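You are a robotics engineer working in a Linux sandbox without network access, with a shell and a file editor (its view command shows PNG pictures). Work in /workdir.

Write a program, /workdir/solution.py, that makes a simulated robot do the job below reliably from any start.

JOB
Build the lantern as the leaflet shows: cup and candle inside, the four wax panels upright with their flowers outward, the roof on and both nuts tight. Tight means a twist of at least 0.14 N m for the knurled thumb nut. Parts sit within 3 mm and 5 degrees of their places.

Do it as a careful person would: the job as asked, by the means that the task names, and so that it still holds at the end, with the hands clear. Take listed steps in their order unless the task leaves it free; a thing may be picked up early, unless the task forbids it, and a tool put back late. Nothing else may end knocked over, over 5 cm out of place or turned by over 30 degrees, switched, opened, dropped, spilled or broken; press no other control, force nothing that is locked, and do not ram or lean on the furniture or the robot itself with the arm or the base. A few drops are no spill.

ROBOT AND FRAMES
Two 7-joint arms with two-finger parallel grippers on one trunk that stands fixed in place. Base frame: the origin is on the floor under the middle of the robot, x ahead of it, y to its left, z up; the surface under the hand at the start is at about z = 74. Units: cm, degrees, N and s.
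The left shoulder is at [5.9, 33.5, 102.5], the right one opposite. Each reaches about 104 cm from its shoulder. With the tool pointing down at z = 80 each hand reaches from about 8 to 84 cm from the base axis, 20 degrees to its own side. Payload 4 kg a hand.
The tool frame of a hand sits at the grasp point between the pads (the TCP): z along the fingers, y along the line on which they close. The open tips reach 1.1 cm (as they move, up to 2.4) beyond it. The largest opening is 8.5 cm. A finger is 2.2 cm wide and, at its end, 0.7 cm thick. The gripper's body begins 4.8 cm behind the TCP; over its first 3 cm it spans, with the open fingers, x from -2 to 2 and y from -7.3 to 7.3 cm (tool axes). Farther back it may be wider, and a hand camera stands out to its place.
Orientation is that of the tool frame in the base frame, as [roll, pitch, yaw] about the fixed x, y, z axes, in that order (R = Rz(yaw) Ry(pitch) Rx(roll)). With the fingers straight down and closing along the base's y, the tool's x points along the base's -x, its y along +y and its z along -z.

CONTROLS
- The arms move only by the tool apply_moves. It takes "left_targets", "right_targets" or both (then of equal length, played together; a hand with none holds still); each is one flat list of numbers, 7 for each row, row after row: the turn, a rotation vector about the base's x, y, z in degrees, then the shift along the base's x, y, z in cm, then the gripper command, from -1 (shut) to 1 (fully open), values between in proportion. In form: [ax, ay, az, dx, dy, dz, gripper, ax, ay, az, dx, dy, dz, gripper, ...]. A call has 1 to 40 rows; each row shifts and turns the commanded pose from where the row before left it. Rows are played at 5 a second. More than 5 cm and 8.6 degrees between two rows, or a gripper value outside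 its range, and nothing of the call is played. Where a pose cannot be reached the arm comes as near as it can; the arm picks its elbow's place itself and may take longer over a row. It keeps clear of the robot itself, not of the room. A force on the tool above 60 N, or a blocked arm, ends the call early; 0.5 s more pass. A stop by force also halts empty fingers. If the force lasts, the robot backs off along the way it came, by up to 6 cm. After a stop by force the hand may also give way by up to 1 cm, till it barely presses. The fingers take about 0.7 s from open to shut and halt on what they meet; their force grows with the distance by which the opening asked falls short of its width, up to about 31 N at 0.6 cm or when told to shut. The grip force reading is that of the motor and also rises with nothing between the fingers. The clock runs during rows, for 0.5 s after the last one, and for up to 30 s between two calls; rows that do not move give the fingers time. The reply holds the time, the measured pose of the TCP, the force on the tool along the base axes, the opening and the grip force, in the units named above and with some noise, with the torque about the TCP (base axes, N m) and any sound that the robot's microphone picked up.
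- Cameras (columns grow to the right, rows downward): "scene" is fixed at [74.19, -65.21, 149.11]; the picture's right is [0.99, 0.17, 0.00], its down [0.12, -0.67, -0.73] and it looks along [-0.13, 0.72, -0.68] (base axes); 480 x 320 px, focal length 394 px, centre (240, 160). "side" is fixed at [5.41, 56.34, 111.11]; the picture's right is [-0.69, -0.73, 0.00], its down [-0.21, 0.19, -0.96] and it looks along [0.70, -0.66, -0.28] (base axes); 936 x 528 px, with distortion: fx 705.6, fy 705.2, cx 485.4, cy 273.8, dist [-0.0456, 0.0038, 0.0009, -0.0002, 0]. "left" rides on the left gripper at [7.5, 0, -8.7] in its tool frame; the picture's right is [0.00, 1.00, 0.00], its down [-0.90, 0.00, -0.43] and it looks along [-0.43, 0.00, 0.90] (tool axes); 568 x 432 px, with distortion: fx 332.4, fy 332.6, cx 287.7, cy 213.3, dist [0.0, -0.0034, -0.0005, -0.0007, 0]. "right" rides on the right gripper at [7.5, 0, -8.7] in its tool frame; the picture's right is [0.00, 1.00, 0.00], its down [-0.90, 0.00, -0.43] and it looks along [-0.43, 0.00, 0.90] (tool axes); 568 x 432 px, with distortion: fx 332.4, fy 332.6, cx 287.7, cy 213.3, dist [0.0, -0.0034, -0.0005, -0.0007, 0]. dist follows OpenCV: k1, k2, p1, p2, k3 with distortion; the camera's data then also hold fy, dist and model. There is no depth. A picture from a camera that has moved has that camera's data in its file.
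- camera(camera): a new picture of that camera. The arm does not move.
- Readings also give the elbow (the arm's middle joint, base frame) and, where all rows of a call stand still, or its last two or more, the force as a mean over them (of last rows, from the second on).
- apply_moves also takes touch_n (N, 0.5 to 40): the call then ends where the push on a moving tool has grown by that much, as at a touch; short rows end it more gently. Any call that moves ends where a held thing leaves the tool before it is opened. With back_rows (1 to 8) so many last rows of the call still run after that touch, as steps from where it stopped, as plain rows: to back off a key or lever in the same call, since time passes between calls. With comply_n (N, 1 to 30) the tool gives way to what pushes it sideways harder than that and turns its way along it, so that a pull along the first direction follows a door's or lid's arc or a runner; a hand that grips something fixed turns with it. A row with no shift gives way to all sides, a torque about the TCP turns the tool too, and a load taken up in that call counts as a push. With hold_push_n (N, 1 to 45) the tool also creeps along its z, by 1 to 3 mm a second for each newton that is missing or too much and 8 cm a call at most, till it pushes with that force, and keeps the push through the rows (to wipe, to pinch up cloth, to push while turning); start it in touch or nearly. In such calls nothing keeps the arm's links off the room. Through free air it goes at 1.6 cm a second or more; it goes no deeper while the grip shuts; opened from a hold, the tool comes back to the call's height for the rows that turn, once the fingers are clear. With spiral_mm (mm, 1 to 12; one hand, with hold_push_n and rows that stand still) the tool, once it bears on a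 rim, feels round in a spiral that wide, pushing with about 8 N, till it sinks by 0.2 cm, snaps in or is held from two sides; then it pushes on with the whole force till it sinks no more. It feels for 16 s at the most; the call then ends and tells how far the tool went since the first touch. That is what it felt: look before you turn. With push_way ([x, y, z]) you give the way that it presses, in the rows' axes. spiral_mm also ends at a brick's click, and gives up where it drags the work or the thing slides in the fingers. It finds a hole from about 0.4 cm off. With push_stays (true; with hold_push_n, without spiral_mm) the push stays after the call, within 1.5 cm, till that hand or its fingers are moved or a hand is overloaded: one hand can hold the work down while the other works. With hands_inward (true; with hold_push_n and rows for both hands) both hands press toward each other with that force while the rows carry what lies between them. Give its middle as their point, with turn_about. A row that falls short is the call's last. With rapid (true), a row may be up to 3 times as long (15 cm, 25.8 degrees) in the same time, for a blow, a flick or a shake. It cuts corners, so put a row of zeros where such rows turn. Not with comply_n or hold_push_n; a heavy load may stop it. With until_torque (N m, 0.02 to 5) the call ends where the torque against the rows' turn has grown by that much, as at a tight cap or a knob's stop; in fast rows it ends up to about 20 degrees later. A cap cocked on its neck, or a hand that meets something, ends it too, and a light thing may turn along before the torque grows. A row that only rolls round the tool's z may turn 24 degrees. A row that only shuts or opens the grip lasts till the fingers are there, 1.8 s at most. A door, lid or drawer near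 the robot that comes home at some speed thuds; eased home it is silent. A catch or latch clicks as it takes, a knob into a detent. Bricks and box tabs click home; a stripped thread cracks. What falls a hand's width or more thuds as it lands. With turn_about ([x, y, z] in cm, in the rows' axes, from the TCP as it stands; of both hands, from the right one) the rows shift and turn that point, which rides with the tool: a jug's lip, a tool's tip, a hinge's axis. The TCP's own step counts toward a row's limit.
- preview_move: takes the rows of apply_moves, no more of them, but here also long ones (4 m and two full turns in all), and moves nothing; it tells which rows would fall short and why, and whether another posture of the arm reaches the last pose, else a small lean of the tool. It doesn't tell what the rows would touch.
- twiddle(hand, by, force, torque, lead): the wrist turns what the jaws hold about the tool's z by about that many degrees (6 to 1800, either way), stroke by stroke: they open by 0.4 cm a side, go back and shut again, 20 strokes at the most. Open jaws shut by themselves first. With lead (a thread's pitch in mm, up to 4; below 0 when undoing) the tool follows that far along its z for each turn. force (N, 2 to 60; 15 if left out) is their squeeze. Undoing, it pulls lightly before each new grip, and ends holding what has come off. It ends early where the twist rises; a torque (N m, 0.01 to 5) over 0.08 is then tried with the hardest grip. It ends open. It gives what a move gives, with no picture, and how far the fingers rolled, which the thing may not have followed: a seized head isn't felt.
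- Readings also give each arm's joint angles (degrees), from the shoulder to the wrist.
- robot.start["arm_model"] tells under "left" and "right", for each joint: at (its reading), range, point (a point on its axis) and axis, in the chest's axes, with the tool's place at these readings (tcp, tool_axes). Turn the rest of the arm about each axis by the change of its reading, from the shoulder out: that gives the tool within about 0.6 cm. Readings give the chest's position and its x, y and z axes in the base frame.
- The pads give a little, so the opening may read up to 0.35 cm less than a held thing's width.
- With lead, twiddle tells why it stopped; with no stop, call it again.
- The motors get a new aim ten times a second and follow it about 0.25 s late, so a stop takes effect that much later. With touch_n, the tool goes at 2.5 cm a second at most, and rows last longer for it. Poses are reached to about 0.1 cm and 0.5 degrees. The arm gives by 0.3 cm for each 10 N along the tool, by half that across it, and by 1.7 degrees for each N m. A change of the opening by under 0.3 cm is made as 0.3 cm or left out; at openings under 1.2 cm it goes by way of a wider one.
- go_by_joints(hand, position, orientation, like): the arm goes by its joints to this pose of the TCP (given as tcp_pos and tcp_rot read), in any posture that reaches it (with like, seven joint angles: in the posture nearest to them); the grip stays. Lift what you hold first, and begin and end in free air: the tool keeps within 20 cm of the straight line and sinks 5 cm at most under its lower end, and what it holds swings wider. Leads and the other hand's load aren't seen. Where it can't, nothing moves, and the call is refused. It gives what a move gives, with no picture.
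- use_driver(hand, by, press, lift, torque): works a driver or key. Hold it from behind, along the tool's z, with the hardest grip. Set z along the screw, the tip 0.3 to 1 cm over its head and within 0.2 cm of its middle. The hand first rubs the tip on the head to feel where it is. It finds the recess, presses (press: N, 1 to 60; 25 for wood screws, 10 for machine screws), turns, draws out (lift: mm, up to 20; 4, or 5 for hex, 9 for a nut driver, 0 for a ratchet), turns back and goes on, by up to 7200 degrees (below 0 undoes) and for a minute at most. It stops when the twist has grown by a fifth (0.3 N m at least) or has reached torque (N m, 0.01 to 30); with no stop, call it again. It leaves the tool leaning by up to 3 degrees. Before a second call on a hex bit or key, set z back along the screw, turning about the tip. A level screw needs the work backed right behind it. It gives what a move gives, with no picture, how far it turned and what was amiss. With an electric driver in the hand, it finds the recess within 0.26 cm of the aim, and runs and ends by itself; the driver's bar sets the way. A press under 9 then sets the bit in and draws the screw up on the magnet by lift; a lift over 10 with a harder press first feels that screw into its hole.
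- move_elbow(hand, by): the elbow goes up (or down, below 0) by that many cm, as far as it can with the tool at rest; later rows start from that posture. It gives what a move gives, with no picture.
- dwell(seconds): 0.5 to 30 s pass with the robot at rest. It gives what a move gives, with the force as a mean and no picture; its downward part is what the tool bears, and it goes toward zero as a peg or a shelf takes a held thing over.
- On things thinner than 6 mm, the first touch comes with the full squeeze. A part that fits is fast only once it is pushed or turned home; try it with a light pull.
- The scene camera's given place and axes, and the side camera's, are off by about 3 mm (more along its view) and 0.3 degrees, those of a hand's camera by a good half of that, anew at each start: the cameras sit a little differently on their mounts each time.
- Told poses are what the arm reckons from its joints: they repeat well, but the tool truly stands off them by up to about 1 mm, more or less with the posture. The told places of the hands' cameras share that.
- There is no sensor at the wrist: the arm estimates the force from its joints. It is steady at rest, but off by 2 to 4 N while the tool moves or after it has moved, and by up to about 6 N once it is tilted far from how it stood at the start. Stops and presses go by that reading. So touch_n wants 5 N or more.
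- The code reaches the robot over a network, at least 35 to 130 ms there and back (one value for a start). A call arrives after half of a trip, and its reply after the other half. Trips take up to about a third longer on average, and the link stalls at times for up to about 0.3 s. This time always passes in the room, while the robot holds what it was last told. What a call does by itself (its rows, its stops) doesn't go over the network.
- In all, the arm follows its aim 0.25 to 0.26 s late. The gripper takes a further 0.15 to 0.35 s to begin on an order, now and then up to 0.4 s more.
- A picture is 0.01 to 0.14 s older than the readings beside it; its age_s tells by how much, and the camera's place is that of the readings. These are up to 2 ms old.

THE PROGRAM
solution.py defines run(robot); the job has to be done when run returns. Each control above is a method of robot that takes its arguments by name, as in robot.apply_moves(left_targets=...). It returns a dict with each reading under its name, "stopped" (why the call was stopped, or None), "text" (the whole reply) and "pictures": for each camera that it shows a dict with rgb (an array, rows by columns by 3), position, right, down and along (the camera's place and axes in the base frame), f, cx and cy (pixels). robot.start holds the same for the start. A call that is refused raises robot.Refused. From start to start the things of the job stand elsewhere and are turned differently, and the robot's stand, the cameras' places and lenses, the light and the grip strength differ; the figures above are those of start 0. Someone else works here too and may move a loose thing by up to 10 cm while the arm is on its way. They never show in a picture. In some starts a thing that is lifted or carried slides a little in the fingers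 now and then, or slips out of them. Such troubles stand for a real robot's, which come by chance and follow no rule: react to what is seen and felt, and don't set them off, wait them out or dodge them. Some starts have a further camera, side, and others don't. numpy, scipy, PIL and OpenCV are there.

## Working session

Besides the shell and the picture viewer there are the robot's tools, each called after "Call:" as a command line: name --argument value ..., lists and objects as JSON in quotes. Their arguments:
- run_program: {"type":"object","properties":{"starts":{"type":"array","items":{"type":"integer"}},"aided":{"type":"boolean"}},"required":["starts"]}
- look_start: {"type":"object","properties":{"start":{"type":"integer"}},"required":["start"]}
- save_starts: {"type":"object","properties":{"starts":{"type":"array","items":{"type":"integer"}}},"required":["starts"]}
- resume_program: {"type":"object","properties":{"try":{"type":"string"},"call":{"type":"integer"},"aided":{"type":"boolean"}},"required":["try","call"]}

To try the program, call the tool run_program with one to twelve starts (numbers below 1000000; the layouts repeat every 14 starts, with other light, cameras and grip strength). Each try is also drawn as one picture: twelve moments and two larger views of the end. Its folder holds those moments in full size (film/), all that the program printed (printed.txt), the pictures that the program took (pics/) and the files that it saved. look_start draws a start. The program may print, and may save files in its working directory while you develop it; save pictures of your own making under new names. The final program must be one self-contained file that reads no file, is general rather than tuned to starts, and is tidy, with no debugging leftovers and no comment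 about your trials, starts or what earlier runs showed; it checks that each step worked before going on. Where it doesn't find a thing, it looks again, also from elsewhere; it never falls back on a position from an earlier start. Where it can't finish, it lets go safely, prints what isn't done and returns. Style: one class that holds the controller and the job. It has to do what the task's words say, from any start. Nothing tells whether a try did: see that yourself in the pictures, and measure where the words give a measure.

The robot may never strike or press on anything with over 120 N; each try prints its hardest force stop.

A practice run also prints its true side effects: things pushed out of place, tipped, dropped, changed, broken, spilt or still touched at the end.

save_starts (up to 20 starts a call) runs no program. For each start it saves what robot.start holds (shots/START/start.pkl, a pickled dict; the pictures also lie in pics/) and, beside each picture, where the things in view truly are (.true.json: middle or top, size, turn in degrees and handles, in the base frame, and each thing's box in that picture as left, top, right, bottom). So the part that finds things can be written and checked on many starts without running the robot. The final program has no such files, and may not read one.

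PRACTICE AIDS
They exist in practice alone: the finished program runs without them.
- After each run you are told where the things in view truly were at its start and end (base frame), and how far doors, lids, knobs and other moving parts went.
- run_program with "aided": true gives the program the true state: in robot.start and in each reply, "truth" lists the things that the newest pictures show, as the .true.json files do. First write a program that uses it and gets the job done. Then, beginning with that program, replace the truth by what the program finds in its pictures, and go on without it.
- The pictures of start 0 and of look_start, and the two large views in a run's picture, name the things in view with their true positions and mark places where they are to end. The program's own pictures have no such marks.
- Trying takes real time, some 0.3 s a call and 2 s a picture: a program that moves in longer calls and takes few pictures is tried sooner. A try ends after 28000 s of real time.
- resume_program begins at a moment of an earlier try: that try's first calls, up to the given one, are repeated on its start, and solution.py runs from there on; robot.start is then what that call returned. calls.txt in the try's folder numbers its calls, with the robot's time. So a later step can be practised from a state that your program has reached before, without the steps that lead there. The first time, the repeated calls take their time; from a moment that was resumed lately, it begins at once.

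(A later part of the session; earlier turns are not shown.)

```bash
cd /workdir && cat src/b_job.py | head -420
```

```text
# ---------------------------------------------------------------- the controller and the job

HANDS = ('left', 'right')
ARM_REACH = 72.0        # from the shoulder to the wrist's centre, short of a straight arm
WORK_REACH = 69.3       # the same seen from above, with the hand upright over the frame
HAND_ROOM = 20.0        # between the hands
HIGH = 106.0            # a height of the TCP at which the hand passes over everything
LOW_LIFT = 1.5          # of a thing that is moved over free table
FINGER_PLAY = 0.8       # between a pad and a part as the hand comes down
TOUCH = 7.0             # the rise in force that counts as a touch
NUT_PITCH = 1.0         # mm
SNUG, TIGHT = 0.15, 0.22    # N m; the job asks for 0.14
NUDGES = ((0, 0), (0, 0), (0.12, 0), (-0.12, 0), (0, 0.12), (0, -0.12))     # of the aim, try after try
LEANS = range(-20, 70, 10)      # of the hand, to reach things that are far off or close to others
TIPPING_LEAN = 55       # of the hand that takes a fallen part; it sets it down leaning the other way
PANEL_LEANS = range(-65, 70, 5)     # of the hand against the face of a toppled panel
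ROUNDS, DEAD_ENDS = 20, 3       # after so many fresh looks, or so many plans that fail, the job is given up
PANELS = ('panel 1', 'panel 2', 'panel 3', 'panel 4')
NUTS = ('nut 1', 'nut 2')
STEPS = (('cup',), ('candle',), PANELS, ('roof',), NUTS)

# Where the hands look from, in rounds: the distance and bearing from the shoulder, and the lean.
LOOKOUTS = ({'left': ((50, -23, 12), (70, -18, 25)), 'right': ((52, 22, 12), (76, 15, 25))},
            {'left': ((48, -48, 5), (56, -4, 15), (76, -32, 32)), 'right': ((46, 45, 5), (62, -3, 20), (74, 30, 32))})

# By what carries a thing: how far it may stray from where it is thought to be, and the poses to try first.
STRAYS = {None: Record(slack=(0.7, 0.7, 0, 0, 0, 3), starts=[pose()]),
          'block': Record(slack=(0.5, 0.2, 0, 1.5, 0, 1), starts=[pose(turn=(lean, 0, 0)) for lean in (0, -4, 4)]),
          'frame': Record(slack=(0.2, 0.2, 0.3, 1.5, 1.5, 1), starts=[pose(z * UP) for z in (0, 0.6, 1.2)])}


class Trouble(Exception):
    """A step did not go as it should."""


class NoWay(Trouble):
    """The planning found no way to do a step."""


def kind_of(name):
    return name.rstrip(' 1234')


def other_hand(hand):
    return HANDS[1 - HANDS.index(hand)]


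def raised(T, height):
    return pose(height * UP) @ T


def drawn_back(tool, way):
    return tool @ pose((0, 0, -way))


def straight(start, goal, pace, swing=0.0):
    """Poses from one to another, pace cm apart at most; swing is their turn about the vertical."""
    shift = (goal - start)[:3, 3]
    rest = turn_of(pose(turn=-swing * UP) @ goal @ inv(start))
    count = int(np.ceil(max(norm(shift) / pace, (abs(swing) + norm(rest)) / min(8.0, 8.0 * pace), 1)))
    return [pose(start[:3, 3] + share * shift, share * swing * UP) @ pose(turn=share * rest) @ pose(-start[:3, 3])
            @ start for share in np.linspace(0, 1, count + 1)]


def footprint(kind):
    """Points that cover the place which a kind of part takes on the table."""
    rim = square_ring(5.8, 5.8, 8) if kind in ('frame', 'roof') else circle(KINDS[kind].radius, count=12)
    return at_height(np.r_[rim, 0.66 * rim, 0.33 * rim], 0)


def opening_for(name):
    """How far the fingers are open as they come down round a part."""
    return min(PARTS[kind_of(name)].width + 2 * FINGER_PLAY, FULL_OPENING)


def rise_over(kind, seat):
    """How high above its seat a part is carried."""
    return max(PARTS[kind].entry, POST_TOP) + 2.0 - seat[2, 3]


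def cheapest(ways):
    return min(ways, key=itemgetter(0))


class LanternBuilder:
    def __init__(self, robot):
        self.robot = robot
        self.readings = dict(robot.start)
        chest = np.array(robot.start['chest position'])
        self.shoulder = {hand: chest + robot.start['arm_model'][hand]['point'][1] for hand in HANDS}
        self.home = {hand: downward((*(self.shoulder[hand][:2] + (41, 0)), HIGH - 2), 0) for hand in HANDS}
        self.finger_order = {hand: 1.0 for hand in HANDS}
        self.mount = {}         # hand: the correction of its camera's told pose
        self.calibrated = set()     # the hands whose correction was refined over the frame
        self.things = {}        # name: what carries it (None, a hand or a thing) and its pose on that
        self.origin = {}        # kind: the same for the place outside the frame from which one was last taken
        self.table = None       # the lines that bound the table
        self.tried = []         # the grips tried so far
        self.done = []

    # ------------------------------------------------------------ the arms

    def order(self, control, **arguments):
        """Calls a control, keeps its readings and tells why it stopped, if it did."""
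        reply = getattr(self.robot, control)(**arguments)
        self.readings.update(reply)
        return reply['stopped']

    def tool(self, hand):
        T = pose(self.readings[hand + '_tcp_pos'])
        T[:3, :3] = Rotation.from_euler('xyz', self.readings[hand + '_tcp_rot'], degrees=True).as_matrix()
        return T

    def opening(self, hand):
        return self.readings[hand + '_gripper_width']

    def azimuth(self, hand, T):
        return bearing(T[:3, 3] - self.shoulder[hand])

    def spin(self, hand, T):
        """About how far the last joint is turned in a pose."""
        return wrap(bearing(T[:3, 0]) - self.azimuth(hand, T))

    def swing(self, hand, start, goal, joint=0.0):
        """The turn about the vertical between two poses that the last joint, now about there, allows."""
        spin = joint + wrap(self.spin(hand, start) - joint)
        return self.spin(hand, goal) - spin + wrap(self.azimuth(hand, goal) - self.azimuth(hand, start))

    def span(self, hand, T):
        return norm(T[:2, 3] - self.shoulder[hand][:2])

    def to_wrist(self, hand, T):
        return T[:3, 3] - WRIST * T[:3, 2] - self.shoulder[hand]

    def reaches(self, hand, *poses):
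        """Whether a hand gets to these poses, well clear of the table, while the other one waits."""
        waiting = self.home[other_hand(hand)][:2, 3]
        return all(36 < norm(self.to_wrist(hand, T)) <= ARM_REACH and norm(T[:2, 3] - waiting) > HAND_ROOM
                   and tilt_of(T) > 113 and (T @ CAMERA)[2, 3] > TABLE_Z + 4.5 for T in poses)

    def crew(self, T, radius=0.0):
        """The hands that can work all round a place, out to a radius."""
        return {hand for hand in HANDS if 35 + radius < self.span(hand, T) < WORK_REACH - radius
                and norm((T - self.home[other_hand(hand)])[:2, 3]) > HAND_ROOM + radius}

    def within_reach(self, hand, T):
        """The pose, drawn in toward the shoulder if it lies too far out."""
        wrist = self.to_wrist(hand, T)
        excess = norm(wrist[:2]) - np.sqrt((ARM_REACH + 0.4) ** 2 - wrist[2] ** 2)
        return pose(-max(excess, 0) * toward(bearing(wrist))) @ T

    def rows(self, hand, *ways):
        """The rows that lead through ways of poses."""
        return [[*turn_of(after @ inv(before)), *(after - before)[:3, 3], self.finger_order[hand]]
                for way in ways for before, after in zip(way, way[1:])]

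    def still(self, hand):
        return [[0.0] * 6 + [self.finger_order[hand]]]

    def play(self, hand, rows, **options):
        """Plays rows and tells whether a touch that was asked for ended them."""
        for first in range(0, len(rows), 40):
            targets = [float(number) for row in rows[first:first + 40] for number in row]
            stopped = self.order('apply_moves', **{hand + '_targets': targets}, **options)
            name = self.load(hand)
            if name and self.opening(hand) < PARTS[kind_of(name)].width - 0.35:
                del self.things[name]
                raise Trouble(f'the {name} slipped out of the fingers')
            if stopped and 'touch_n' in options:
                return True
            if stopped:
                raise Trouble(stopped)
        return False

    def move(self, hand, goal, pace=2.0, **options):
        return self.play(hand, self.rows(hand, straight(self.tool(hand), goal, pace)), **options)

    def feel(self, hand, way, force=TOUCH):
        """Goes along a way of (pose, pace) until something resists; tells whether it did."""
        starts = [self.tool(hand)] + [T for T, _ in way]
        lines = [straight(start, goal, pace) for start, (goal, pace) in zip(starts, way)]
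        return self.play(hand, self.rows(hand, *lines), touch_n=force)

    def set_fingers(self, hand, opening):
        order = min(2 * opening / FULL_OPENING - 1, 1.0)
        if order != self.finger_order[hand]:
            self.finger_order[hand] = order
            self.play(hand, self.still(hand))

    def travel(self, hand, goal, level=None):
        """Goes up to a level, over to the goal and down, turning the way that the last joint allows."""
        start, goal = self.tool(hand), self.within_reach(hand, goal)
        level = self.free_level(hand) if level is None else level
        up, over = [self.within_reach(hand, raised(T, max(level - T[2, 3], 0))) for T in (start, goal)]
        joint = self.readings[hand + '_joint angles'][6] * (1 if hand == 'right' else -1)
        across = [self.within_reach(hand, T) for T in straight(up, over, 3.5, self.swing(hand, up, over, joint))]
        self.play(hand, self.rows(hand, straight(start, up, 2.5), across, straight(over, goal, 2.5)) + self.still(hand))
        if norm(self.tool(hand)[:3, 3] - goal[:3, 3]) > 2:
            raise Trouble(f'the {hand} hand did not get where it was sent')

    def approach(self, hand, goal, point=(0, 0, 0)):
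        """Comes to a pose along the fingers, in steps that take out the arm's error at a point of the tool.

        Tells whether it got there without touching anything.
        """
        way = 0.8
        touched = self.feel(hand, [(drawn_back(goal, way), 0.5)], TOUCH + 1)
        for step in (0.4, 0.4, 0.0, 0.0):
            error = put(drawn_back(goal, way), point) - put(self.tool(hand), point)
            if touched or (step == 0 and norm(error[:2]) < 0.07):
                break
            row = [0, 0, 0, *(0.6 * error + step * goal[:3, 2]), self.finger_order[hand]]
            touched = self.play(hand, [row], touch_n=TOUCH + 1)
            way -= step
        return not touched

    def park(self, hand):
        """Puts a hand aside with its elbow up, where it is out of the other hand's way."""
        home = self.home[hand]
        if norm(self.tool(hand)[:3, 3] - home[:3, 3]) > 1:
            self.travel(hand, home)
        if abs(self.readings[hand + '_joint angles'][2]) > 10:
            self.order('go_by_joints', hand=hand, position=home[:3, 3].tolist(), orientation=[180.0, 0.0, 0.0],
                       like=[0.0, 15.0, 0.0, 90.0, 0.0, 75.0, 0.0])

    def park_both(self):
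        for hand in sorted(HANDS, key=lambda hand: abs(self.tool(hand)[1, 3])):
            self.park(hand)

    # ------------------------------------------------------------ what is known of the things

    def where(self, name):
        if name is None:
            return np.eye(4)
        if name in HANDS:
            return self.tool(name)
        if name not in self.things:
            raise Trouble(f'the {name} was not found')
        return self.where(self.things[name].carrier) @ self.things[name].local

    def record(self, name, T, carrier=None):
        self.things[name] = Record(carrier=carrier, local=inv(self.where(carrier)) @ T)

    def carried_by(self, carrier):
        return [name for name, thing in self.things.items() if thing.carrier == carrier]

    def load(self, hand):
        return next(iter(self.carried_by(hand)), None)

    def shapes(self, *but):
        return [moved(KINDS[kind_of(name)].shape, self.where(name)) for name in self.things if name not in but]

    def next_parts(self):
        """The parts of the first step that is not finished."""
        return next(filter(None, ([name for name in step if name not in self.done] for step in STEPS)), [])

    def on_stud(self, name):
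        thing = self.things[name]
        return name in NUTS and thing.carrier == 'frame' and norm(STUDS - thing.local[:2, 3], axis=1).min() < 0.4

    def top_of(self, name):
        return self.where(name)[2, 3] + KINDS[kind_of(name)].height

    def free_height(self, load):
        """How high a load is carried: over the other things, but the frame low, as it would swing in the fingers."""
        tops = [self.top_of(name) - TABLE_Z for name in self.things if name not in (load, 'leaflet')]
        return LOW_LIFT if load == 'frame' else max([STUD_TOP, *tops]) + 2.0

    def free_level(self, hand):
        """The height of the TCP at which the hand and its load pass over the things on the table."""
        load = self.load(hand)
        below = self.tool(hand)[2, 3] - self.where(load)[2, 3] if load else 2.5
        return TABLE_Z + self.free_height(load) + below

    def clearance(self, tool, opening, obstacles):
        balls = hand_balls(opening)
        return np.min(distance(obstacles, put(tool, balls[:, :3])) - balls[:, 3])

    # ------------------------------------------------------------ looking

    def look(self, hand):
        picture = self.robot.camera(camera=hand)['pictures'][hand]
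        return make_view(picture, self.tool(hand), self.mount.get(hand, np.eye(4)), self.opening(hand))

    def look_around(self, hand, T):
        """Views of a place on the table from three sides."""
        views = []
        self.park(other_hand(hand))
        for spin in (-120, 0, 120):
            self.travel(hand, downward((*T[:2, 3], TABLE_Z + 17), self.azimuth(hand, T) + spin))
            self.set_fingers(hand, FULL_OPENING)
            views.append(self.look(hand))
        return views

    def calibrate_roughly(self, views):
        """Finds how a hand's camera sits on its mount from where the pads show, and corrects the views."""
        match = max((fit_mount([view], pads_shape(view.opening), view.tool, np.zeros(6)) for view in views),
                    key=attrgetter('support'))
        mount = match.mount if match.support > 0.5 else pose()
        for view in views:
            view.T = view.T @ mount
        return mount

    def calibrate(self, hand):
        """Refines how a hand's camera sits on its mount, by looking at the frame."""
        frame = self.where('frame')
        views = self.look_around(hand, frame)
        match = fit_mount(views, KINDS['frame'].shape, frame, STRAYS[None].slack, self.shapes('frame'))
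        if match.support < 0.55:
            raise Trouble('the frame is no longer where it was')
        self.mount[hand] = self.mount[hand] @ match.mount
        self.calibrated.add(hand)
        self.record('frame', match.T)

    def sight(self, views, name, least=0.35):
        """Refines a thing's pose and tells whether it shows about where it is thought to be."""
        kind, carrier = KINDS[kind_of(name)], self.things[name].carrier
        lengthwise = kind_of(name) != 'toppled panel'       # from above, the hand hides the ends of that
        slack = np.array(STRAYS[carrier].slack) * [lengthwise, 1, 1, 1, 1, kind.period > 0]
        starts = [self.where(name) @ start for start in STRAYS[carrier].starts]
        match = best_fit(views, kind.shape, starts, slack, self.shapes(name))
        if match.support >= least:
            self.record(name, match.T, carrier)
        return match.support >= least

    def likely_places(self, views, name, least):
        """The places on the table that look like a thing and are not taken by another, the best first."""
        others = self.shapes(name, *self.carried_by(name))
        return [T for score, T in search(views, kind_of(name), WORK_MIDDLE, WORK_SPAN)
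                if score > least and not (others and distance(joined(*others), put(T, [UP]))[0] < 0.7)]

    def find_on_table(self, views, name):
        """Searches the whole table for a thing that stands on it and tells whether it is there."""
        known = dict(self.things)
        for T in self.likely_places(views, name, 0.92 if name == 'leaflet' else 0.73):
            flipped = name in known and known[name].local[:3, 0] @ T[:3, 0] < 0
            self.record(name, T @ pose(turn=180 * flipped * UP))
            if name == 'leaflet' or self.sight(views, name, 0.25):
                return True
        self.things = known
        return False

    def find_dropped(self, views, name):
        """Looks from close by for a part that may have fallen over, and tells whether it is there."""
        kind, around = kind_of(name), self.shapes()
        for T in self.likely_places(views, name, 0.5)[:3]:
            hand = min(HANDS, key=lambda hand: self.span(hand, T))
            close = [altered(view, screens=around) for view in self.look_around(hand, T)]
            place = search(close, kind, T[:2, 3], 4, 0.2)[0][1][:3, 3]
            posture, match = fit_posture(close, kind, pose(place, self.azimuth(hand, T) * UP), around)
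            if match.support > 0.4:
                self.record(name.replace(kind, posture), match.T)
                return True
        return False

    def find_toppled_panel(self, views, name):
        """Looks from close by for a panel that has fallen; its foot is the end that is nearer to where that was."""
        def places(views, centre, span):
            screened = [altered(view, screens=self.shapes('block')) for view in views]
            return [search(screened, 'toppled panel', centre, span, 0.3, rest)[0] for rest in RESTS]

        kind = 'toppled panel' if 'toppled panel' in self.origin else 'panel'
        foot = (self.where(self.origin[kind].carrier) @ self.origin[kind].local @ KINDS[kind].tipped)[:3, 3]
        _, T = max(places(views, foot, 15), key=itemgetter(0))
        close = self.look_around(min(HANDS, key=lambda hand: self.span(hand, T)), T)
        starts = [start @ pose(turn=turn * UP) for _, start in places(close, T[:2, 3], 5) for turn in (0, 90)]
        toppled = KINDS['toppled panel']
        match = best_fit(close, toppled.shape, starts, (0.7, 0.7, 0.7, 5, 10, 5), self.shapes())
        if match.support > 0.5 and match.count > 60:
            ends = match.T, match.T @ pose(turn=180 * UP)
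            self.record('toppled ' + name, min(ends, key=lambda T: norm((T @ toppled.tipped)[:3, 3] - foot)))

    def find_in_frame(self, views, name):
        """Looks for a part at its free seats in the frame and tells whether it is there."""
        for seat in self.free_seats(name, turns=[0]):
            self.record(name, self.where('frame') @ seat, 'frame')
            if self.sight(views, name, 0.45) and likeness(views, kind_of(name), self.where(name)) > 0.55:
                return True
            del self.things[name]
        return False

    def find_panels(self, views, names):
        """Finds the panels that stand in the block, more strictly once one of them may have toppled."""
        least = 0.5 if 'panel' in self.origin else 0.25
        for y in SLOTS:
            name = next((name for name in names if name not in self.things), None)
            if name:
                self.record(name, self.where('block') @ pose((0, y, SLOT_FLOOR)), 'block')
                if not (self.sight(views, name, least) and likeness(views, 'panel', self.where(name)) > 0.6):
                    del self.things[name]

    def face_panel(self, views, name):
        """Turns what is known of a panel to agree with the side that has the flowers; tells whether that shows."""
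        T = self.where(name)
        (front, front_area), (back, back_area) = [flower_share(views, T, side, self.shapes(name)) for side in (-1, 1)]
        if max(front_area, back_area) < 100:
            return False
        if (front < 0.08) if front_area > back_area else (back > 0.08):
            self.record(name, T @ pose(turn=180 * UP), self.things[name].carrier)
        return True

    def take_stock(self, views):
        """Finds the things anew, except the parts that are fitted, and tells whether none is missing."""
        self.things = {name: self.things[name] for name in ('frame', *self.done) if self.done}
        if not self.find_on_table(views, 'frame'):
            return False
        names = [name for name in ('leaflet', 'block', 'roof', 'cup', 'candle', *NUTS) if name not in self.done]
        panels = [name for name in PANELS if name not in self.done]
        handled = [name for name in self.next_parts() if kind_of(name) in self.origin]
        toppling = [name for name in handled if kind_of(name) in FALLEN]
        beside = [altered(view, screens=self.shapes()) for view in views]
        for name in names:
            if name not in toppling:
                self.find_on_table(beside, name)
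        if 'block' in self.things:
            self.find_panels(views, panels)
        for name in handled:
            found = (name in self.things or (name in toppling and self.find_dropped(beside, name))
```

```bash
cd /workdir && sed -n 420,700p src/b_job.py
```

```text
            found = (name in self.things or (name in toppling and self.find_dropped(beside, name))
                     or self.find_in_frame(views, name))
            if not found and name in PANELS:
                self.find_toppled_panel(views, name)
        for name in panels:
            if name in self.things and not self.face_panel(views, name):
                del self.things[name]
        return len(self.things) == 1 + len(self.done + names + panels)

    def survey(self):
        """Looks over the table from above, from more places if something is not found."""
        views = []
        self.park_both()
        for lookouts in LOOKOUTS:
            for hand, places in lookouts.items():
                self.park(other_hand(hand))
                self.set_fingers(hand, FULL_OPENING)
                for reach, angle, lean in places:
                    place = self.shoulder[hand] + reach * toward(angle)
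                    self.travel(hand, downward((*place[:2], HIGH), angle, lean), HIGH)
                    views.append(self.look(hand))
                if hand not in self.mount:
                    self.mount[hand] = self.calibrate_roughly(views[-len(places):])
            if self.take_stock(views):
                break
        self.table = table_outline(views)

    def check_load(self, view, hand):
        """Measures how the load sits between the pads, in which it may have slid down or twisted."""
        name, pads = self.load(hand), self.tool(hand) @ pose((0, 0, 1.2))
        kind, T, around = kind_of(name), self.where(name), self.shapes(name)
        shape, turn = KINDS[kind].shape, 3.0 if kind == 'roof' else 0.0
        if kind != 'panel':
            slack, starts = (0.2, 0.1, 0, 0.3, 1, turn), [raised(T, -drop) for drop in (0, 0.6, 1.2)]
            slide = T[2, 3] - best_fit([view], shape, starts, (0, 0.1, 0.5, 0, 0, turn), around, pads).T[2, 3]
        elif self.opening(hand) > PANEL_HALF:      # held by its edges, about which it may have swung
            slack, slide, pads = (0.1, 0.15, 0.5, 5, 0.5, 0.5), 0.0, pose(pads[:3, 3], turn_of(T))
            starts = [pads @ pose(turn=(swing, 0, 0)) @ inv(pads) @ T for swing in range(-24, 25, 8)]
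            T = best_fit([view], shape, starts, slack, around, pads).T
        else:
            slack = (0.05, 0.05, 0, 0.2, 1.5, 0.2)
            T = fit([view], shape, T, slack, around, pads).T
            slide = panel_slide(view, T)
        match = fit([view], shape, raised(T, -slide if abs(slide) > 0.2 else 0), slack, around, pads)
        if match.support >= 0.35:
            self.record(name, match.T, hand)
        elif match.count > 40:
            raise Trouble(f'the {name} does not sit right in the fingers')

    def inspect(self, hand, name, seat):
        """Checks from two places that a part which was just let go sits in its seat."""
        tool, middle = self.tool(hand), self.where('frame')[:3, 3]
        side = np.sign(tool[:3, 1] @ (middle + toward(self.azimuth(hand, tool) + 180) - tool[:3, 3]))
        views = [self.look(hand)]
        self.travel(hand, raised(tool @ pose((0, 8 * side, 0)), max(self.free_level(hand) - tool[2, 3], 0)))
        views.append(self.look(hand))
        self.sight_carrier(views, 'frame')
        if not self.sight(views, name):
            raise Trouble(f'the {name} does not show in its seat')
        if kind_of(name) == 'panel':
            self.face_panel(views, name)
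        error = inv(seat) @ self.things[name].local
        centre = KINDS[kind_of(name)].height / 2 * UP
        if norm(put(error, centre) - centre) > PARTS[kind_of(name)].leeway or norm(turn_of(error)) > 5:
            raise Trouble(f'the {name} does not sit as it should')

    def sight_carrier(self, views, name):
        """Refines the pose of the block or the frame, which goes by its roof once that is on."""
        marker = 'roof' if name == 'frame' and 'roof' in self.done else name
        before = self.where(marker)
        match = fit(views, KINDS[marker].shape, before, STRAYS[None].slack, self.shapes(marker))
        if match.support < 0.3:
            raise Trouble(f'the {name} is no longer where it was')
        self.record(name, match.T @ inv(before) @ self.where(name))

    def sight_stud(self, view, seat):
        """Corrects the frame's place by the stud of one seat."""
        stud = self.where('frame') @ pose((*seat[:2, 3], 0))
        match = fit([view], STUD, stud, (0.15, 0.15, 0, 0, 0, 0), self.shapes('frame'), reaches=(5, 3, 2))
        if match.support > 0.5:
            self.record('frame', match.T @ inv(stud) @ self.where('frame'))

    def find_holes(self, hand):
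        """Finds which corners of the held roof have the holes."""
        self.move(hand, self.within_reach(hand, raised(self.tool(hand), 3.0)), 1.0)
        view = self.look(hand)
        self.check_load(view, hand)
        roof = self.where('roof')
        contrast = spot_contrast(view, put(roof, at_height(POST * CORNERS, ROOF_PLATE / 2)), 0.12, 0.7)
        if contrast[1::2].max() > contrast[::2].max():
            self.record('roof', roof @ pose(turn=90 * UP), hand)

    # ------------------------------------------------------------ planning

    def grips(self, name, leans):
        """The poses in which the tool can hold a part."""
        part, T = PARTS[kind_of(name)], self.where(name)
        for lean, hold, heading in product(leans, part.holds, part.headings):
            cosine, sine, _ = toward(lean)
            dip = (PAD_HALF_WIDTH - PAD_ROUNDING) * abs(sine) + PAD_ROUNDING * (1 - cosine)
            tips = np.r_[hold, part.tips + dip] + 0.55 * (part.top - part.tips) * sine * toward(heading)
            yield T @ drawn_back(downward(tips, heading, lean), tip_reach(part.width))

    def hover_over(self, name, grip, gap=3.0):
        """The pose behind a grip in which the finger tips stand clear of the part by a gap."""
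        return drawn_back(grip, KINDS[kind_of(name)].height - PARTS[kind_of(name)].tips + gap)

    def strain(self, hand, T):
        """A cost that grows toward the arm's limits. A hand that leans forward needs more of its last joint."""
        wrist, spin = self.to_wrist(hand, T), self.spin(hand, T) * (1 + 1.5 * max(T[2, 0], 0))
        return (spin / 110) ** 4 + (max(norm(wrist) - 64, 32 - wrist[0], 0) / 5) ** 2

    def good_grips(self, name, leans=(0,)):
        """(cost, hand, grip) for each grip that a hand reaches without touching other things."""
        beneath = [other for other in self.things if self.top_of(other) < self.where(name)[2, 3] + 0.2]
        obstacles = joined(*self.shapes(name, *beneath))
        for grip in self.grips(name, leans):
            hover = self.hover_over(name, grip)
            hands = [hand for hand in HANDS if self.reaches(hand, grip, hover)]
            room = min(self.clearance(T, opening_for(name), obstacles) for T in (grip, hover)) if hands else 0
            repeats = sum(norm(grip - tried) < 1 for tried in self.tried)
            cost = 3 * max(2.0 - room, 0) ** 2 + (180 - tilt_of(grip)) / 5 + 2 * repeats
            yield from ((cost + self.strain(hand, grip), hand, grip) for hand in hands if room > 0.2)

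    def free_seats(self, name, turns=None):
        """The poses in the frame that a part may take: at the seat that it is in, or else at the empty ones."""
        part = PARTS[kind_of(name)]
        users = [[other for other in self.carried_by('frame') if kind_of(other) == kind_of(name)
                  and norm(self.things[other].local[:2, 3] - seat[:2, 3]) < 2] for seat in part.seats]
        wanted = [name] if [name] in users else []
        return [seat @ pose(turn=turn * UP) for seat, user in zip(part.seats, users) if user == wanted
                for turn in turns or part.turns]

    def ways_to_fit(self, name):
        """(cost, name, hand, grip, seat) for each way to take a part and seat it with one hand."""
        kind, frame = kind_of(name), self.where('frame')
        for (cost, hand, grip), seat in product(self.good_grips(name), self.free_seats(name)):
            hold = inv(self.where(name)) @ grip
            heading = bearing(hold[:3, 0])
            end = frame @ seat @ pose(turn=-heading * (kind != 'panel') * UP) @ hold
            if (hand in self.calibrated and self.reaches(hand, end, raised(end, rise_over(kind, seat)))
                    and (kind != 'roof' or abs(wrap(4 * heading)) < 1)):
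                yield cost + self.strain(hand, end), name, hand, grip, seat

    def ways_to_slot(self, name, leans):
        """(cost, hand, grip, slot) for each way to take a panel and stand it in an empty slot of the block."""
        panel, obstacles = self.where(name) @ KINDS[kind_of(name)].tipped, joined(*self.shapes(name))
        taken = np.array([self.things[other].local[1, 3] for other in self.carried_by('block')])
        slots = [pose((0, y, SLOT_FLOOR), turn * UP) for y in SLOTS for turn in (0, 180) if all(abs(taken - y) > 2)]
        for (cost, hand, grip), slot in product(self.good_grips(name, leans), slots):
            end = self.where('block') @ slot @ inv(panel) @ grip
            way = [self.hover_over('panel', end), *straight(end, raised(end, rise_over('panel', slot)), 3.0)]
            if tilt_of(end) > 138 and self.reaches(hand, *way) and self.strain(hand, end) < 3:
                room = min(self.clearance(T, opening_for(name), obstacles) for T in way)
                if room > 0.3:
                    yield cost + self.strain(hand, end) + 1 / room + (180 - tilt_of(end)) / 5, hand, grip, slot

    def gaps(self, name, points):
        """The distances, seen from above, between points and a thing on the table."""
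        x, y, _ = np.moveaxis(put(inv(self.where(name)), points), -1, 0)
        half = {'frame': (5.7, 5.7), 'roof': (5.8, 5.8), 'block': (4.8, 9.2), 'leaflet': (21, 10)}.get(name)
        if half is None:
            return np.hypot(x, y) - KINDS[kind_of(name)].radius
        y = y - 10 * (name == 'leaflet')
        return np.hypot(np.maximum(abs(x) - half[0], 0), np.maximum(abs(y) - half[1], 0))

    def free_places(self, name):
        """Poses on the table, clear of the other things, where a thing can be set down; with their gaps."""
        kind = KINDS[kind_of(name)]
        grid = floor_grid(WORK_MIDDLE, WORK_SPAN, 1.0)[..., :2].reshape(-1, 2)
        grid = grid[np.max(grid @ self.table[:, :2].T + self.table[:, 2], 1) < -max(kind.radius, 6.0)]
        if 'leaflet' in self.things:
            grid = grid[put(inv(self.where('leaflet')), at_height(grid, TABLE_Z))[:, 1] < 0]
        others = [other for other in self.carried_by(None) if other != name]
        turns = range(0, 360, 45) if kind_of(name) in LYING else (0, -14, 14, -28, 28, 45) if kind.period else [0]
        for turn in turns:
            turned = pose(turn=(bearing(self.where(name)[:3, 0]) + turn) * UP)
            points = at_height(grid, TABLE_Z)[:, None] + put(turned, footprint(kind_of(name)))
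            gaps = np.min([self.gaps(other, points) for other in others], (0, 2))
            yield from ((pose((*place, TABLE_Z)) @ turned, gap) for place, gap in zip(grid, gaps) if gap > 1.5)

    def lift_needed(self, name, goal):
        """How high a thing has to be lifted to pass straight to a goal; a hand that swings far passes over all."""
        start = self.where(name)
        ends = [put(T, footprint(kind_of(name))) for T in (start, goal)]
        path = np.linspace(*ends, 2 + int(norm(goal[:3, 3] - start[:3, 3]) / 1.5))[1:]
        swings = norm(turn_of(goal @ inv(start))) > 50
        met = [other for other in self.carried_by(None)
               if other != name and (self.gaps(other, path).min() < 0.8 or (swings and other != 'leaflet'))]
        tops = [self.top_of(each) for other in met for each in (other, *self.carried_by(other))]
        return max(LOW_LIFT + max(tops, default=TABLE_Z) - TABLE_Z, self.free_height(name) * (tilt_of(start) > 10))

    def ways_to_move(self, name, worth, leans=LEANS, tipped=pose()):
        """(name, hand, grip, goal, lift) for moves of a thing to free places on the table, the best first.

        worth(pose) is the cost of a place, or None to rule it out; tipped is the pose on the thing that rests there.
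        """
        def level(grip):
            hold = inv(start @ tipped) @ grip
            return tilt_of(hold) > 120 and abs(hold[2, 1]) < 0.05

        def fits(hand, grip, end, lift):
            up, over = raised(grip, lift), raised(end, lift)
            return (self.reaches(hand, end, over) and self.strain(hand, end) < 3
                    and self.clearance(end, opening, obstacles) > 1
                    and all(self.clearance(T, opening, obstacles) > 0.2 and norm(self.to_wrist(hand, T)) > 33
                            for T in (self.hover_over(name, end), *straight(up, over, 4.0, self.swing(hand, up, over)))))

        start, obstacles = self.where(name), joined(*self.shapes(name))
        opening, highest = opening_for(name), self.free_height(name)
        grips = [(hand, grip) for _, hand, grip in sorted(self.good_grips(name, leans), key=itemgetter(0))
                 if self.strain(hand, grip) < 3 and level(grip)][:12]
        if not grips:
            return
        places = [(cost + 3 * max(3.5 - gap, 0) ** 2 + norm(T[:3, 3] - start[:3, 3])
                   + 0.05 * norm(turn_of(T @ inv(start))), T @ inv(tipped))
                  for T, gap in self.free_places(name) if (cost := worth(T)) is not None]
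        places = [(cost, T, lift) for cost, T in sorted(places, key=itemgetter(0))[:1500]
                  if (lift := self.lift_needed(name, T)) <= highest]
        for _, goal, lift in sorted(places, key=lambda place: place[0] + 2 * place[2]):
            yield from islice(((name, hand, grip, goal, lift) for hand, grip in grips
                               if fits(hand, grip, goal @ inv(start) @ grip, lift)), 1)

    def supposing(self, places, answer):
        """What answer() would be if things stood in other places on the table, or (None) were gone."""
        known = self.things
        gone = [name for name, T in places.items() if T is None]
        self.things = {name: Record(carrier=None, local=places[name]) if name in places else thing
                       for name, thing in known.items() if name not in gone and thing.carrier not in gone}
        result = answer()
        self.things = known
        return result

    def leading_to(self, wanted, moves, gone=()):
        """Those of some moves after which wanted() would hold, with some other things gone."""
        return ((name, hand, grip, goal, lift) for name, hand, grip, goal, lift in islice(moves, 100)
                if self.supposing({name: goal, **dict.fromkeys(gone)}, wanted))

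    def detours(self, name, moves, worth=None):
        """Moves that open a way for moves() of a thing: its own to a place of some worth, or those of other parts."""
        def handy(T):
            return 0 if self.crew(T) and not any(np.round(T[:2, 3]) % 3) else None

        def opened():
            return any(moves())

        yield from self.leading_to(opened, self.ways_to_move(name, worth or handy))
        others = [other for other in self.carried_by(None) if kind_of(other) in PARTS and other not in (name, 'frame')]
        for group in chain(combinations(others, 1), combinations(others, 2)):
            if self.supposing(dict.fromkeys(group), opened):
                yield from self.leading_to(opened, self.ways_to_move(group[0], handy), group[1:])

    def way_in(self, hand, carrier, seat):
        """The poses of the load on its carrier on the way into a seat: the start, then stages of (way, force).

        A panel is a close fit between two posts, so it goes into the frame with one corner first.
        """
        name = self.load(hand)
        entry = BLOCK_TOP if carrier == 'block' else PARTS[kind_of(name)].entry
        depth = entry - seat[2, 3]
        home = [(raised(seat, min(depth, 0.3)), 0.4), (raised(seat, -0.45), 0.12)]
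        if (kind_of(name), carrier) != ('panel', 'frame'):
            return raised(seat, depth + 0.3), [([(raised(seat, max(depth - 0.5, 0.3)), 0.15), *home], TOUCH)]
        side = np.sign((self.where('frame') @ seat)[:3, 0] @ (self.shoulder[hand] - self.where('frame')[:3, 3]))

        def tipped(outward, down, angle):
            crossing = pose((side * (PANEL_HALF + outward), 0, depth), (0, side * angle, 0))
            return seat @ crossing @ pose((-side * PANEL_HALF, 0, -down))

        return tipped(-0.17, -0.3, 8), [([(tipped(-0.17, 0.36, 8), 0.15)], TOUCH),
                                        ([(tipped(0.12, 0.36, 8), 0.1), (tipped(0.14, 0.95, 5), 0.15),
                                          (tipped(0, 1.4, 0), 0.15)], TOUCH + 2), (home, TOUCH + 3)]

    # ------------------------------------------------------------ handling

    def pick(self, hand, name, grip):
        """Looks at a part from close by, takes it and checks that it is between the pads."""
        part = PARTS[kind_of(name)]
        hold = inv(self.where(name)) @ grip
        self.tried.append(grip)
        self.park(other_hand(hand))
```

```bash
cd /workdir && sed -n 700,970p src/b_job.py
```

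```text
        self.park(other_hand(hand))
        self.travel(hand, self.hover_over(name, grip))
        self.set_fingers(hand, opening_for(name))
        for doubt in (0.0, 0.3, 0.3):
            before = grip
            if not self.sight([self.look(hand)], name):
                raise Trouble(f'the {name} is no longer where it was')
            T = self.where(name)
            if self.things[name].carrier == 'block':    # gripped at its full lean, a panel would jam in its slot
                T = T @ pose(turn=(-0.4 * np.degrees(T[2, 1]), 0, 0))
            grip = T @ hold
            if norm(grip[:3, 3] - before[:3, 3]) < doubt:
                break
            self.move(hand, self.hover_over(name, grip, 1.5), 1.0)
        arrived = self.approach(hand, grip)
        if arrived:
            self.set_fingers(hand, 0)
        if not (arrived and -0.3 < self.opening(hand) - part.width < (0.7 if kind_of(name) in LYING else 0.2)):
            self.let_go(hand, name)
            raise Trouble(f'the fingers missed the {name}')
        if self.things[name].carrier != 'frame':
            self.origin[kind_of(name)] = self.things[name]
        error = inv(self.tool(hand)) @ grip
        centred = pose(error[:3, 3] * [1, 0, 1], turn_of(error) * [0, 1, 0])
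        self.record(name, self.tool(hand) @ centred @ inv(hold), hand)

    def let_go(self, hand, name):
        """Opens the fingers and draws them clear of a part."""
        held = self.opening(hand) if self.finger_order[hand] == -1 else 0
        self.set_fingers(hand, max(opening_for(name), held + 2 * FINGER_PLAY))
        clear = self.within_reach(hand, self.hover_over(name, self.tool(hand)))
        self.play(hand, self.rows(hand, straight(self.tool(hand), clear, 1.0)) + self.still(hand))

    def set_down(self, hand, goal, lift):
        """Carries the load at a height to a pose on the table and leaves it there."""
        name = self.load(hand)
        end = goal @ inv(self.things[name].local)
        self.travel(hand, raised(end, lift), end[2, 3] + lift)
        self.feel(hand, [(raised(end, 0.6), 0.5), (raised(end, -0.3), 0.15)], TOUCH * (4 if name == 'frame' else 2))
        if self.tool(hand)[2, 3] - end[2, 3] > 1.2:
            raise Trouble(f'something is in the way of the {name}')
        self.record(name, goal)
        self.origin[kind_of(name)] = self.things[name]
        self.let_go(hand, name)

    def shift(self, name, moves, worth=None):
        """Makes the first of moves() of a thing on the table, or else a move that opens a way for one."""
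        for part, hand, grip, goal, lift in chain(moves(), self.detours(name, moves, worth)):
            self.pick(hand, part, grip)
            self.set_down(hand, goal, lift)
            return
        raise NoWay(f'there is no way to put the {name} where it is needed')

    def seat(self, hand, carrier, seat):
        """Carries the load to a seat in the frame or the block and lowers it in, taking aim anew if it sticks."""
        name = self.load(hand)
        kind = kind_of(name)
        rise = rise_over(kind, seat)
        aside = pose((-3.5 if kind == 'roof' else 0, 0, 0))
        for nudge in NUDGES:
            self.travel(hand, raised(self.where(carrier) @ seat @ inv(self.things[name].local), rise) @ aside)
            view = self.look(hand)
            self.check_load(view, hand)
            self.sight_carrier([view], carrier)
            if kind == 'nut':
                self.sight_stud(view, seat)
            hold = self.things[name].local
            aim = pose(self.tool(hand)[:3, :2] @ nudge) @ self.where(carrier)
            start, stages = self.way_in(hand, carrier, seat)
            self.move(hand, raised(aim @ seat @ inv(hold), rise - 0.3))
            if self.approach(hand, aim @ start @ inv(hold), hold[:3, 3]):
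                for way, force in stages:
                    if self.feel(hand, [(aim @ T @ inv(hold), pace) for T, pace in way], force):
                        break
            if self.where(name)[2, 3] - (aim @ seat)[2, 3] < PARTS[kind].short:
                return
            self.move(hand, raised(self.tool(hand), (aim @ start)[2, 3] - self.where(name)[2, 3]), 0.5)
        raise Trouble(f'the {name} does not go into its seat')

    def slot_in(self, hand, slot):
        """Leaves the held panel in a slot of the block."""
        name = self.load(hand)
        self.origin['panel'] = Record(carrier='block', local=slot)
        self.seat(hand, 'block', slot)
        self.things[name] = self.origin['panel']
        self.origin.pop('toppled panel', None)
        self.let_go(hand, name)

    def put_back(self, hand):
        """Returns the load to where it was taken from."""
        name = self.load(hand)
        origin = self.origin[kind_of(name)]
        if origin.carrier is None:
            self.set_down(hand, origin.local, self.free_height(name))
        else:
            self.slot_in(hand, origin.local)

    def put_aside(self, hand):
        """Stands the load on the roomiest free place away from where the hand is."""
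        name = self.load(hand)
        lift = self.free_height(name)
        for T, _ in sorted(self.free_places(name), key=itemgetter(1), reverse=True):
            if hand in self.crew(T) and norm((T - self.tool(hand))[:2, 3]) > 8 and self.lift_needed(name, T) <= lift:
                self.set_down(hand, T, lift)
                return
        raise NoWay(f'there is no free place for the {name}')

    def tighten(self, hand):
        """Runs a nut down its stud and tells whether it came to rest with the twist that the job asks for."""
        def resists(angle, torque):
            stopped = self.order('twiddle', hand=hand, by=angle, force=20.0, torque=torque, lead=NUT_PITCH)
            self.finger_order[hand] = 2 * self.opening(hand) / FULL_OPENING - 1
            return 'torque' in (stopped or '')

        part = PARTS['nut']
        slide = self.tool(hand)[2, 3] - (TABLE_Z + part.seats[0][2, 3] + part.tips + tip_reach(part.width))
        if slide > 0.25:
            self.set_fingers(hand, part.width + FINGER_PLAY)
            self.move(hand, raised(self.tool(hand), -slide), 0.2)
        return any(resists(1800.0, SNUG) and (resists(120.0, TIGHT) or resists(60.0, SNUG)) for _ in range(6))

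    # ------------------------------------------------------------ the job

    def place_frame(self, passing_on):
        """Moves the frame until a hand that takes each panel reaches all round it.

        With passing_on, one panel that both hands take will do, as the others can go by way of its slot.
        """
        def takers():
            hands = [{hand for _, hand, _ in self.good_grips(name)} for name in PANELS if name in self.things]
            return [set(HANDS)] if passing_on and set(HANDS) in hands else hands

        def serves():
            return all(self.crew(self.where('frame'), 6.5) & hands for hands in takers())

        def worth(T):
            crew, helpers = self.crew(T, 6.5), self.crew(T, 0.8)
            return 4 * (2 - len(crew)) + 8 * (2 - len(helpers)) if all(crew & hands for hands in needed) else None

        needed = self.supposing({'frame': None}, takers)
        while not self.done and not serves():
            self.shift('frame', lambda: self.leading_to(serves, self.ways_to_move('frame', worth)))

    def ready_frame(self):
        """Brings the frame within reach while it is empty, and calibrates the hands that reach it."""
        try:
            self.place_frame(passing_on=False)
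        except NoWay:
            self.place_frame(passing_on=True)
        for hand in sorted(self.crew(self.where('frame')) - self.calibrated):
            self.calibrate(hand)

    def pass_on(self, name):
        """Moves a panel to an empty slot of the block from which the other hand can fit it."""
        for _, hand, grip, slot in sorted(self.ways_to_slot(name, [0]), key=itemgetter(0)):
            if self.supposing({name: self.where('block') @ slot}, lambda: any(self.ways_to_fit(name))):
                self.pick(hand, name, grip)
                self.slot_in(hand, slot)
                return
        raise NoWay(f'there is no way to fit the {name}')

    def fetch(self, name):
        """Sets a part down where a hand that reaches its seat can take it."""
        def worth(T):
            return 0 if hands & self.crew(T, 2.5) else 6 if hands & self.crew(T) else None

        crews = [self.crew(self.where('frame') @ seat) for seat in self.free_seats(name)]
        hands = self.calibrated & set().union(*crews)
        self.shift(name, lambda: self.leading_to(lambda: any(self.ways_to_fit(name)), self.ways_to_move(name, worth)))

    def tip(self, name):
        """Tips a fallen part toward standing, a panel into the block, or else lays it where there is room for that."""
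        def cramp(T):
            return 10 * (not self.crew(T, 3)) + 3 * max(9 - self.gaps('frame', T[:3, 3]), 0)

        def tippings():
            for turn in [0] if KINDS[kind_of(name)].period else range(0, 360, 30):
                yield from self.ways_to_move(name, cramp, [TIPPING_LEAN], pose(turn=turn * UP) @ tipped)

        def slottings():
            return list(self.ways_to_slot(name, PANEL_LEANS))

        def worth(T):
            grip = T @ hold
            handy = any(self.reaches(hand, grip) and self.strain(hand, grip) < 1 for hand in HANDS)
            return 0 if handy and self.clearance(drawn_back(grip, 3), opening_for(name), obstacles) > 1.5 else None

        obstacles, tipped = joined(*self.shapes(name)), KINDS[kind_of(name)].tipped
        hold = inv(self.where(name)) @ next(self.grips(name, [TIPPING_LEAN]))
        if kind_of(name) != 'toppled panel':
            self.shift(name, tippings, worth)
        elif ways := slottings():
            _, hand, grip, slot = cheapest(ways)
            self.pick(hand, name, grip)
            self.record(name.replace('toppled ', ''), self.where(name) @ tipped, hand)
            del self.things[name]
            self.slot_in(hand, slot)
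        else:
            self.shift(name, lambda: self.leading_to(slottings, self.ways_to_move(name, worth, PANEL_LEANS)))

    def install(self, names):
        """Takes the handiest of some like parts to its place in the frame, or else brings one nearer."""
        ways = [way for name in names if name in self.things for way in self.ways_to_fit(name)]
        if not ways:
            bring_nearer = self.pass_on if names[0] in PANELS else self.fetch
            bring_nearer(names[0])
            return
        _, name, hand, grip, seat = cheapest(ways)
        kind, threaded = kind_of(name), self.on_stud(name)
        self.pick(hand, name, grip)
        if not KINDS[kind].period:
            self.record(name, pose(self.where(name)[:3, 3], bearing(grip[:3, 0]) * UP), hand)
        if kind == 'roof':
            self.find_holes(hand)
            _, seat = cheapest((self.strain(hand, self.where('frame') @ each @ inv(self.things[name].local)), each)
                               for each in self.free_seats(name))
        if not threaded:
            self.seat(hand, 'frame', seat)
        if kind == 'nut':
            seat = pose((*seat[:2, 3], POST_TOP + ROOF_PLATE))
        self.record(name, self.where('frame') @ seat, 'frame')
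        tight = kind != 'nut' or self.tighten(hand)
        self.let_go(hand, name)
        if not tight:
            raise Trouble(f'the {name} does not get tight')
        self.inspect(hand, name, seat)
        self.record(name, self.where('frame') @ seat, 'frame')
        self.done.append(name)

    def empty_hands(self):
        for hand in filter(self.load, HANDS):
            try:
                self.put_back(hand)
            except Trouble as trouble:
                print(f'Setback: {trouble}.')
            if self.load(hand):
                self.put_aside(hand)

    def go_on(self):
        """Looks over the table, then sees to a fallen part or else fits the parts that are left."""
        self.empty_hands()
        self.survey()
        self.ready_frame()
        if lying := [name for name in self.things if kind_of(name) in LYING]:
            self.tip(lying[0])
        while self.next_parts() and not lying:
            self.install(self.next_parts())

    def build(self):
        rounds = dead_ends = 0
        while self.next_parts() and rounds < ROUNDS and dead_ends < DEAD_ENDS:
            rounds += 1
            try:
                self.go_on()
            except (Trouble, self.robot.Refused) as trouble:
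                dead_ends += isinstance(trouble, NoWay)
                print(f'Setback: {trouble}.')
        try:
            self.empty_hands()
            self.park_both()
        except (Trouble, self.robot.Refused) as trouble:
            print(f'The hands could not be put away: {trouble}.')
        undone = [name for step in STEPS for name in step if name not in self.done]
        print('Not done: ' + ', '.join(undone) + '.' if undone else 'The lantern is built.')


def run(robot):
    LanternBuilder(robot).build()
```

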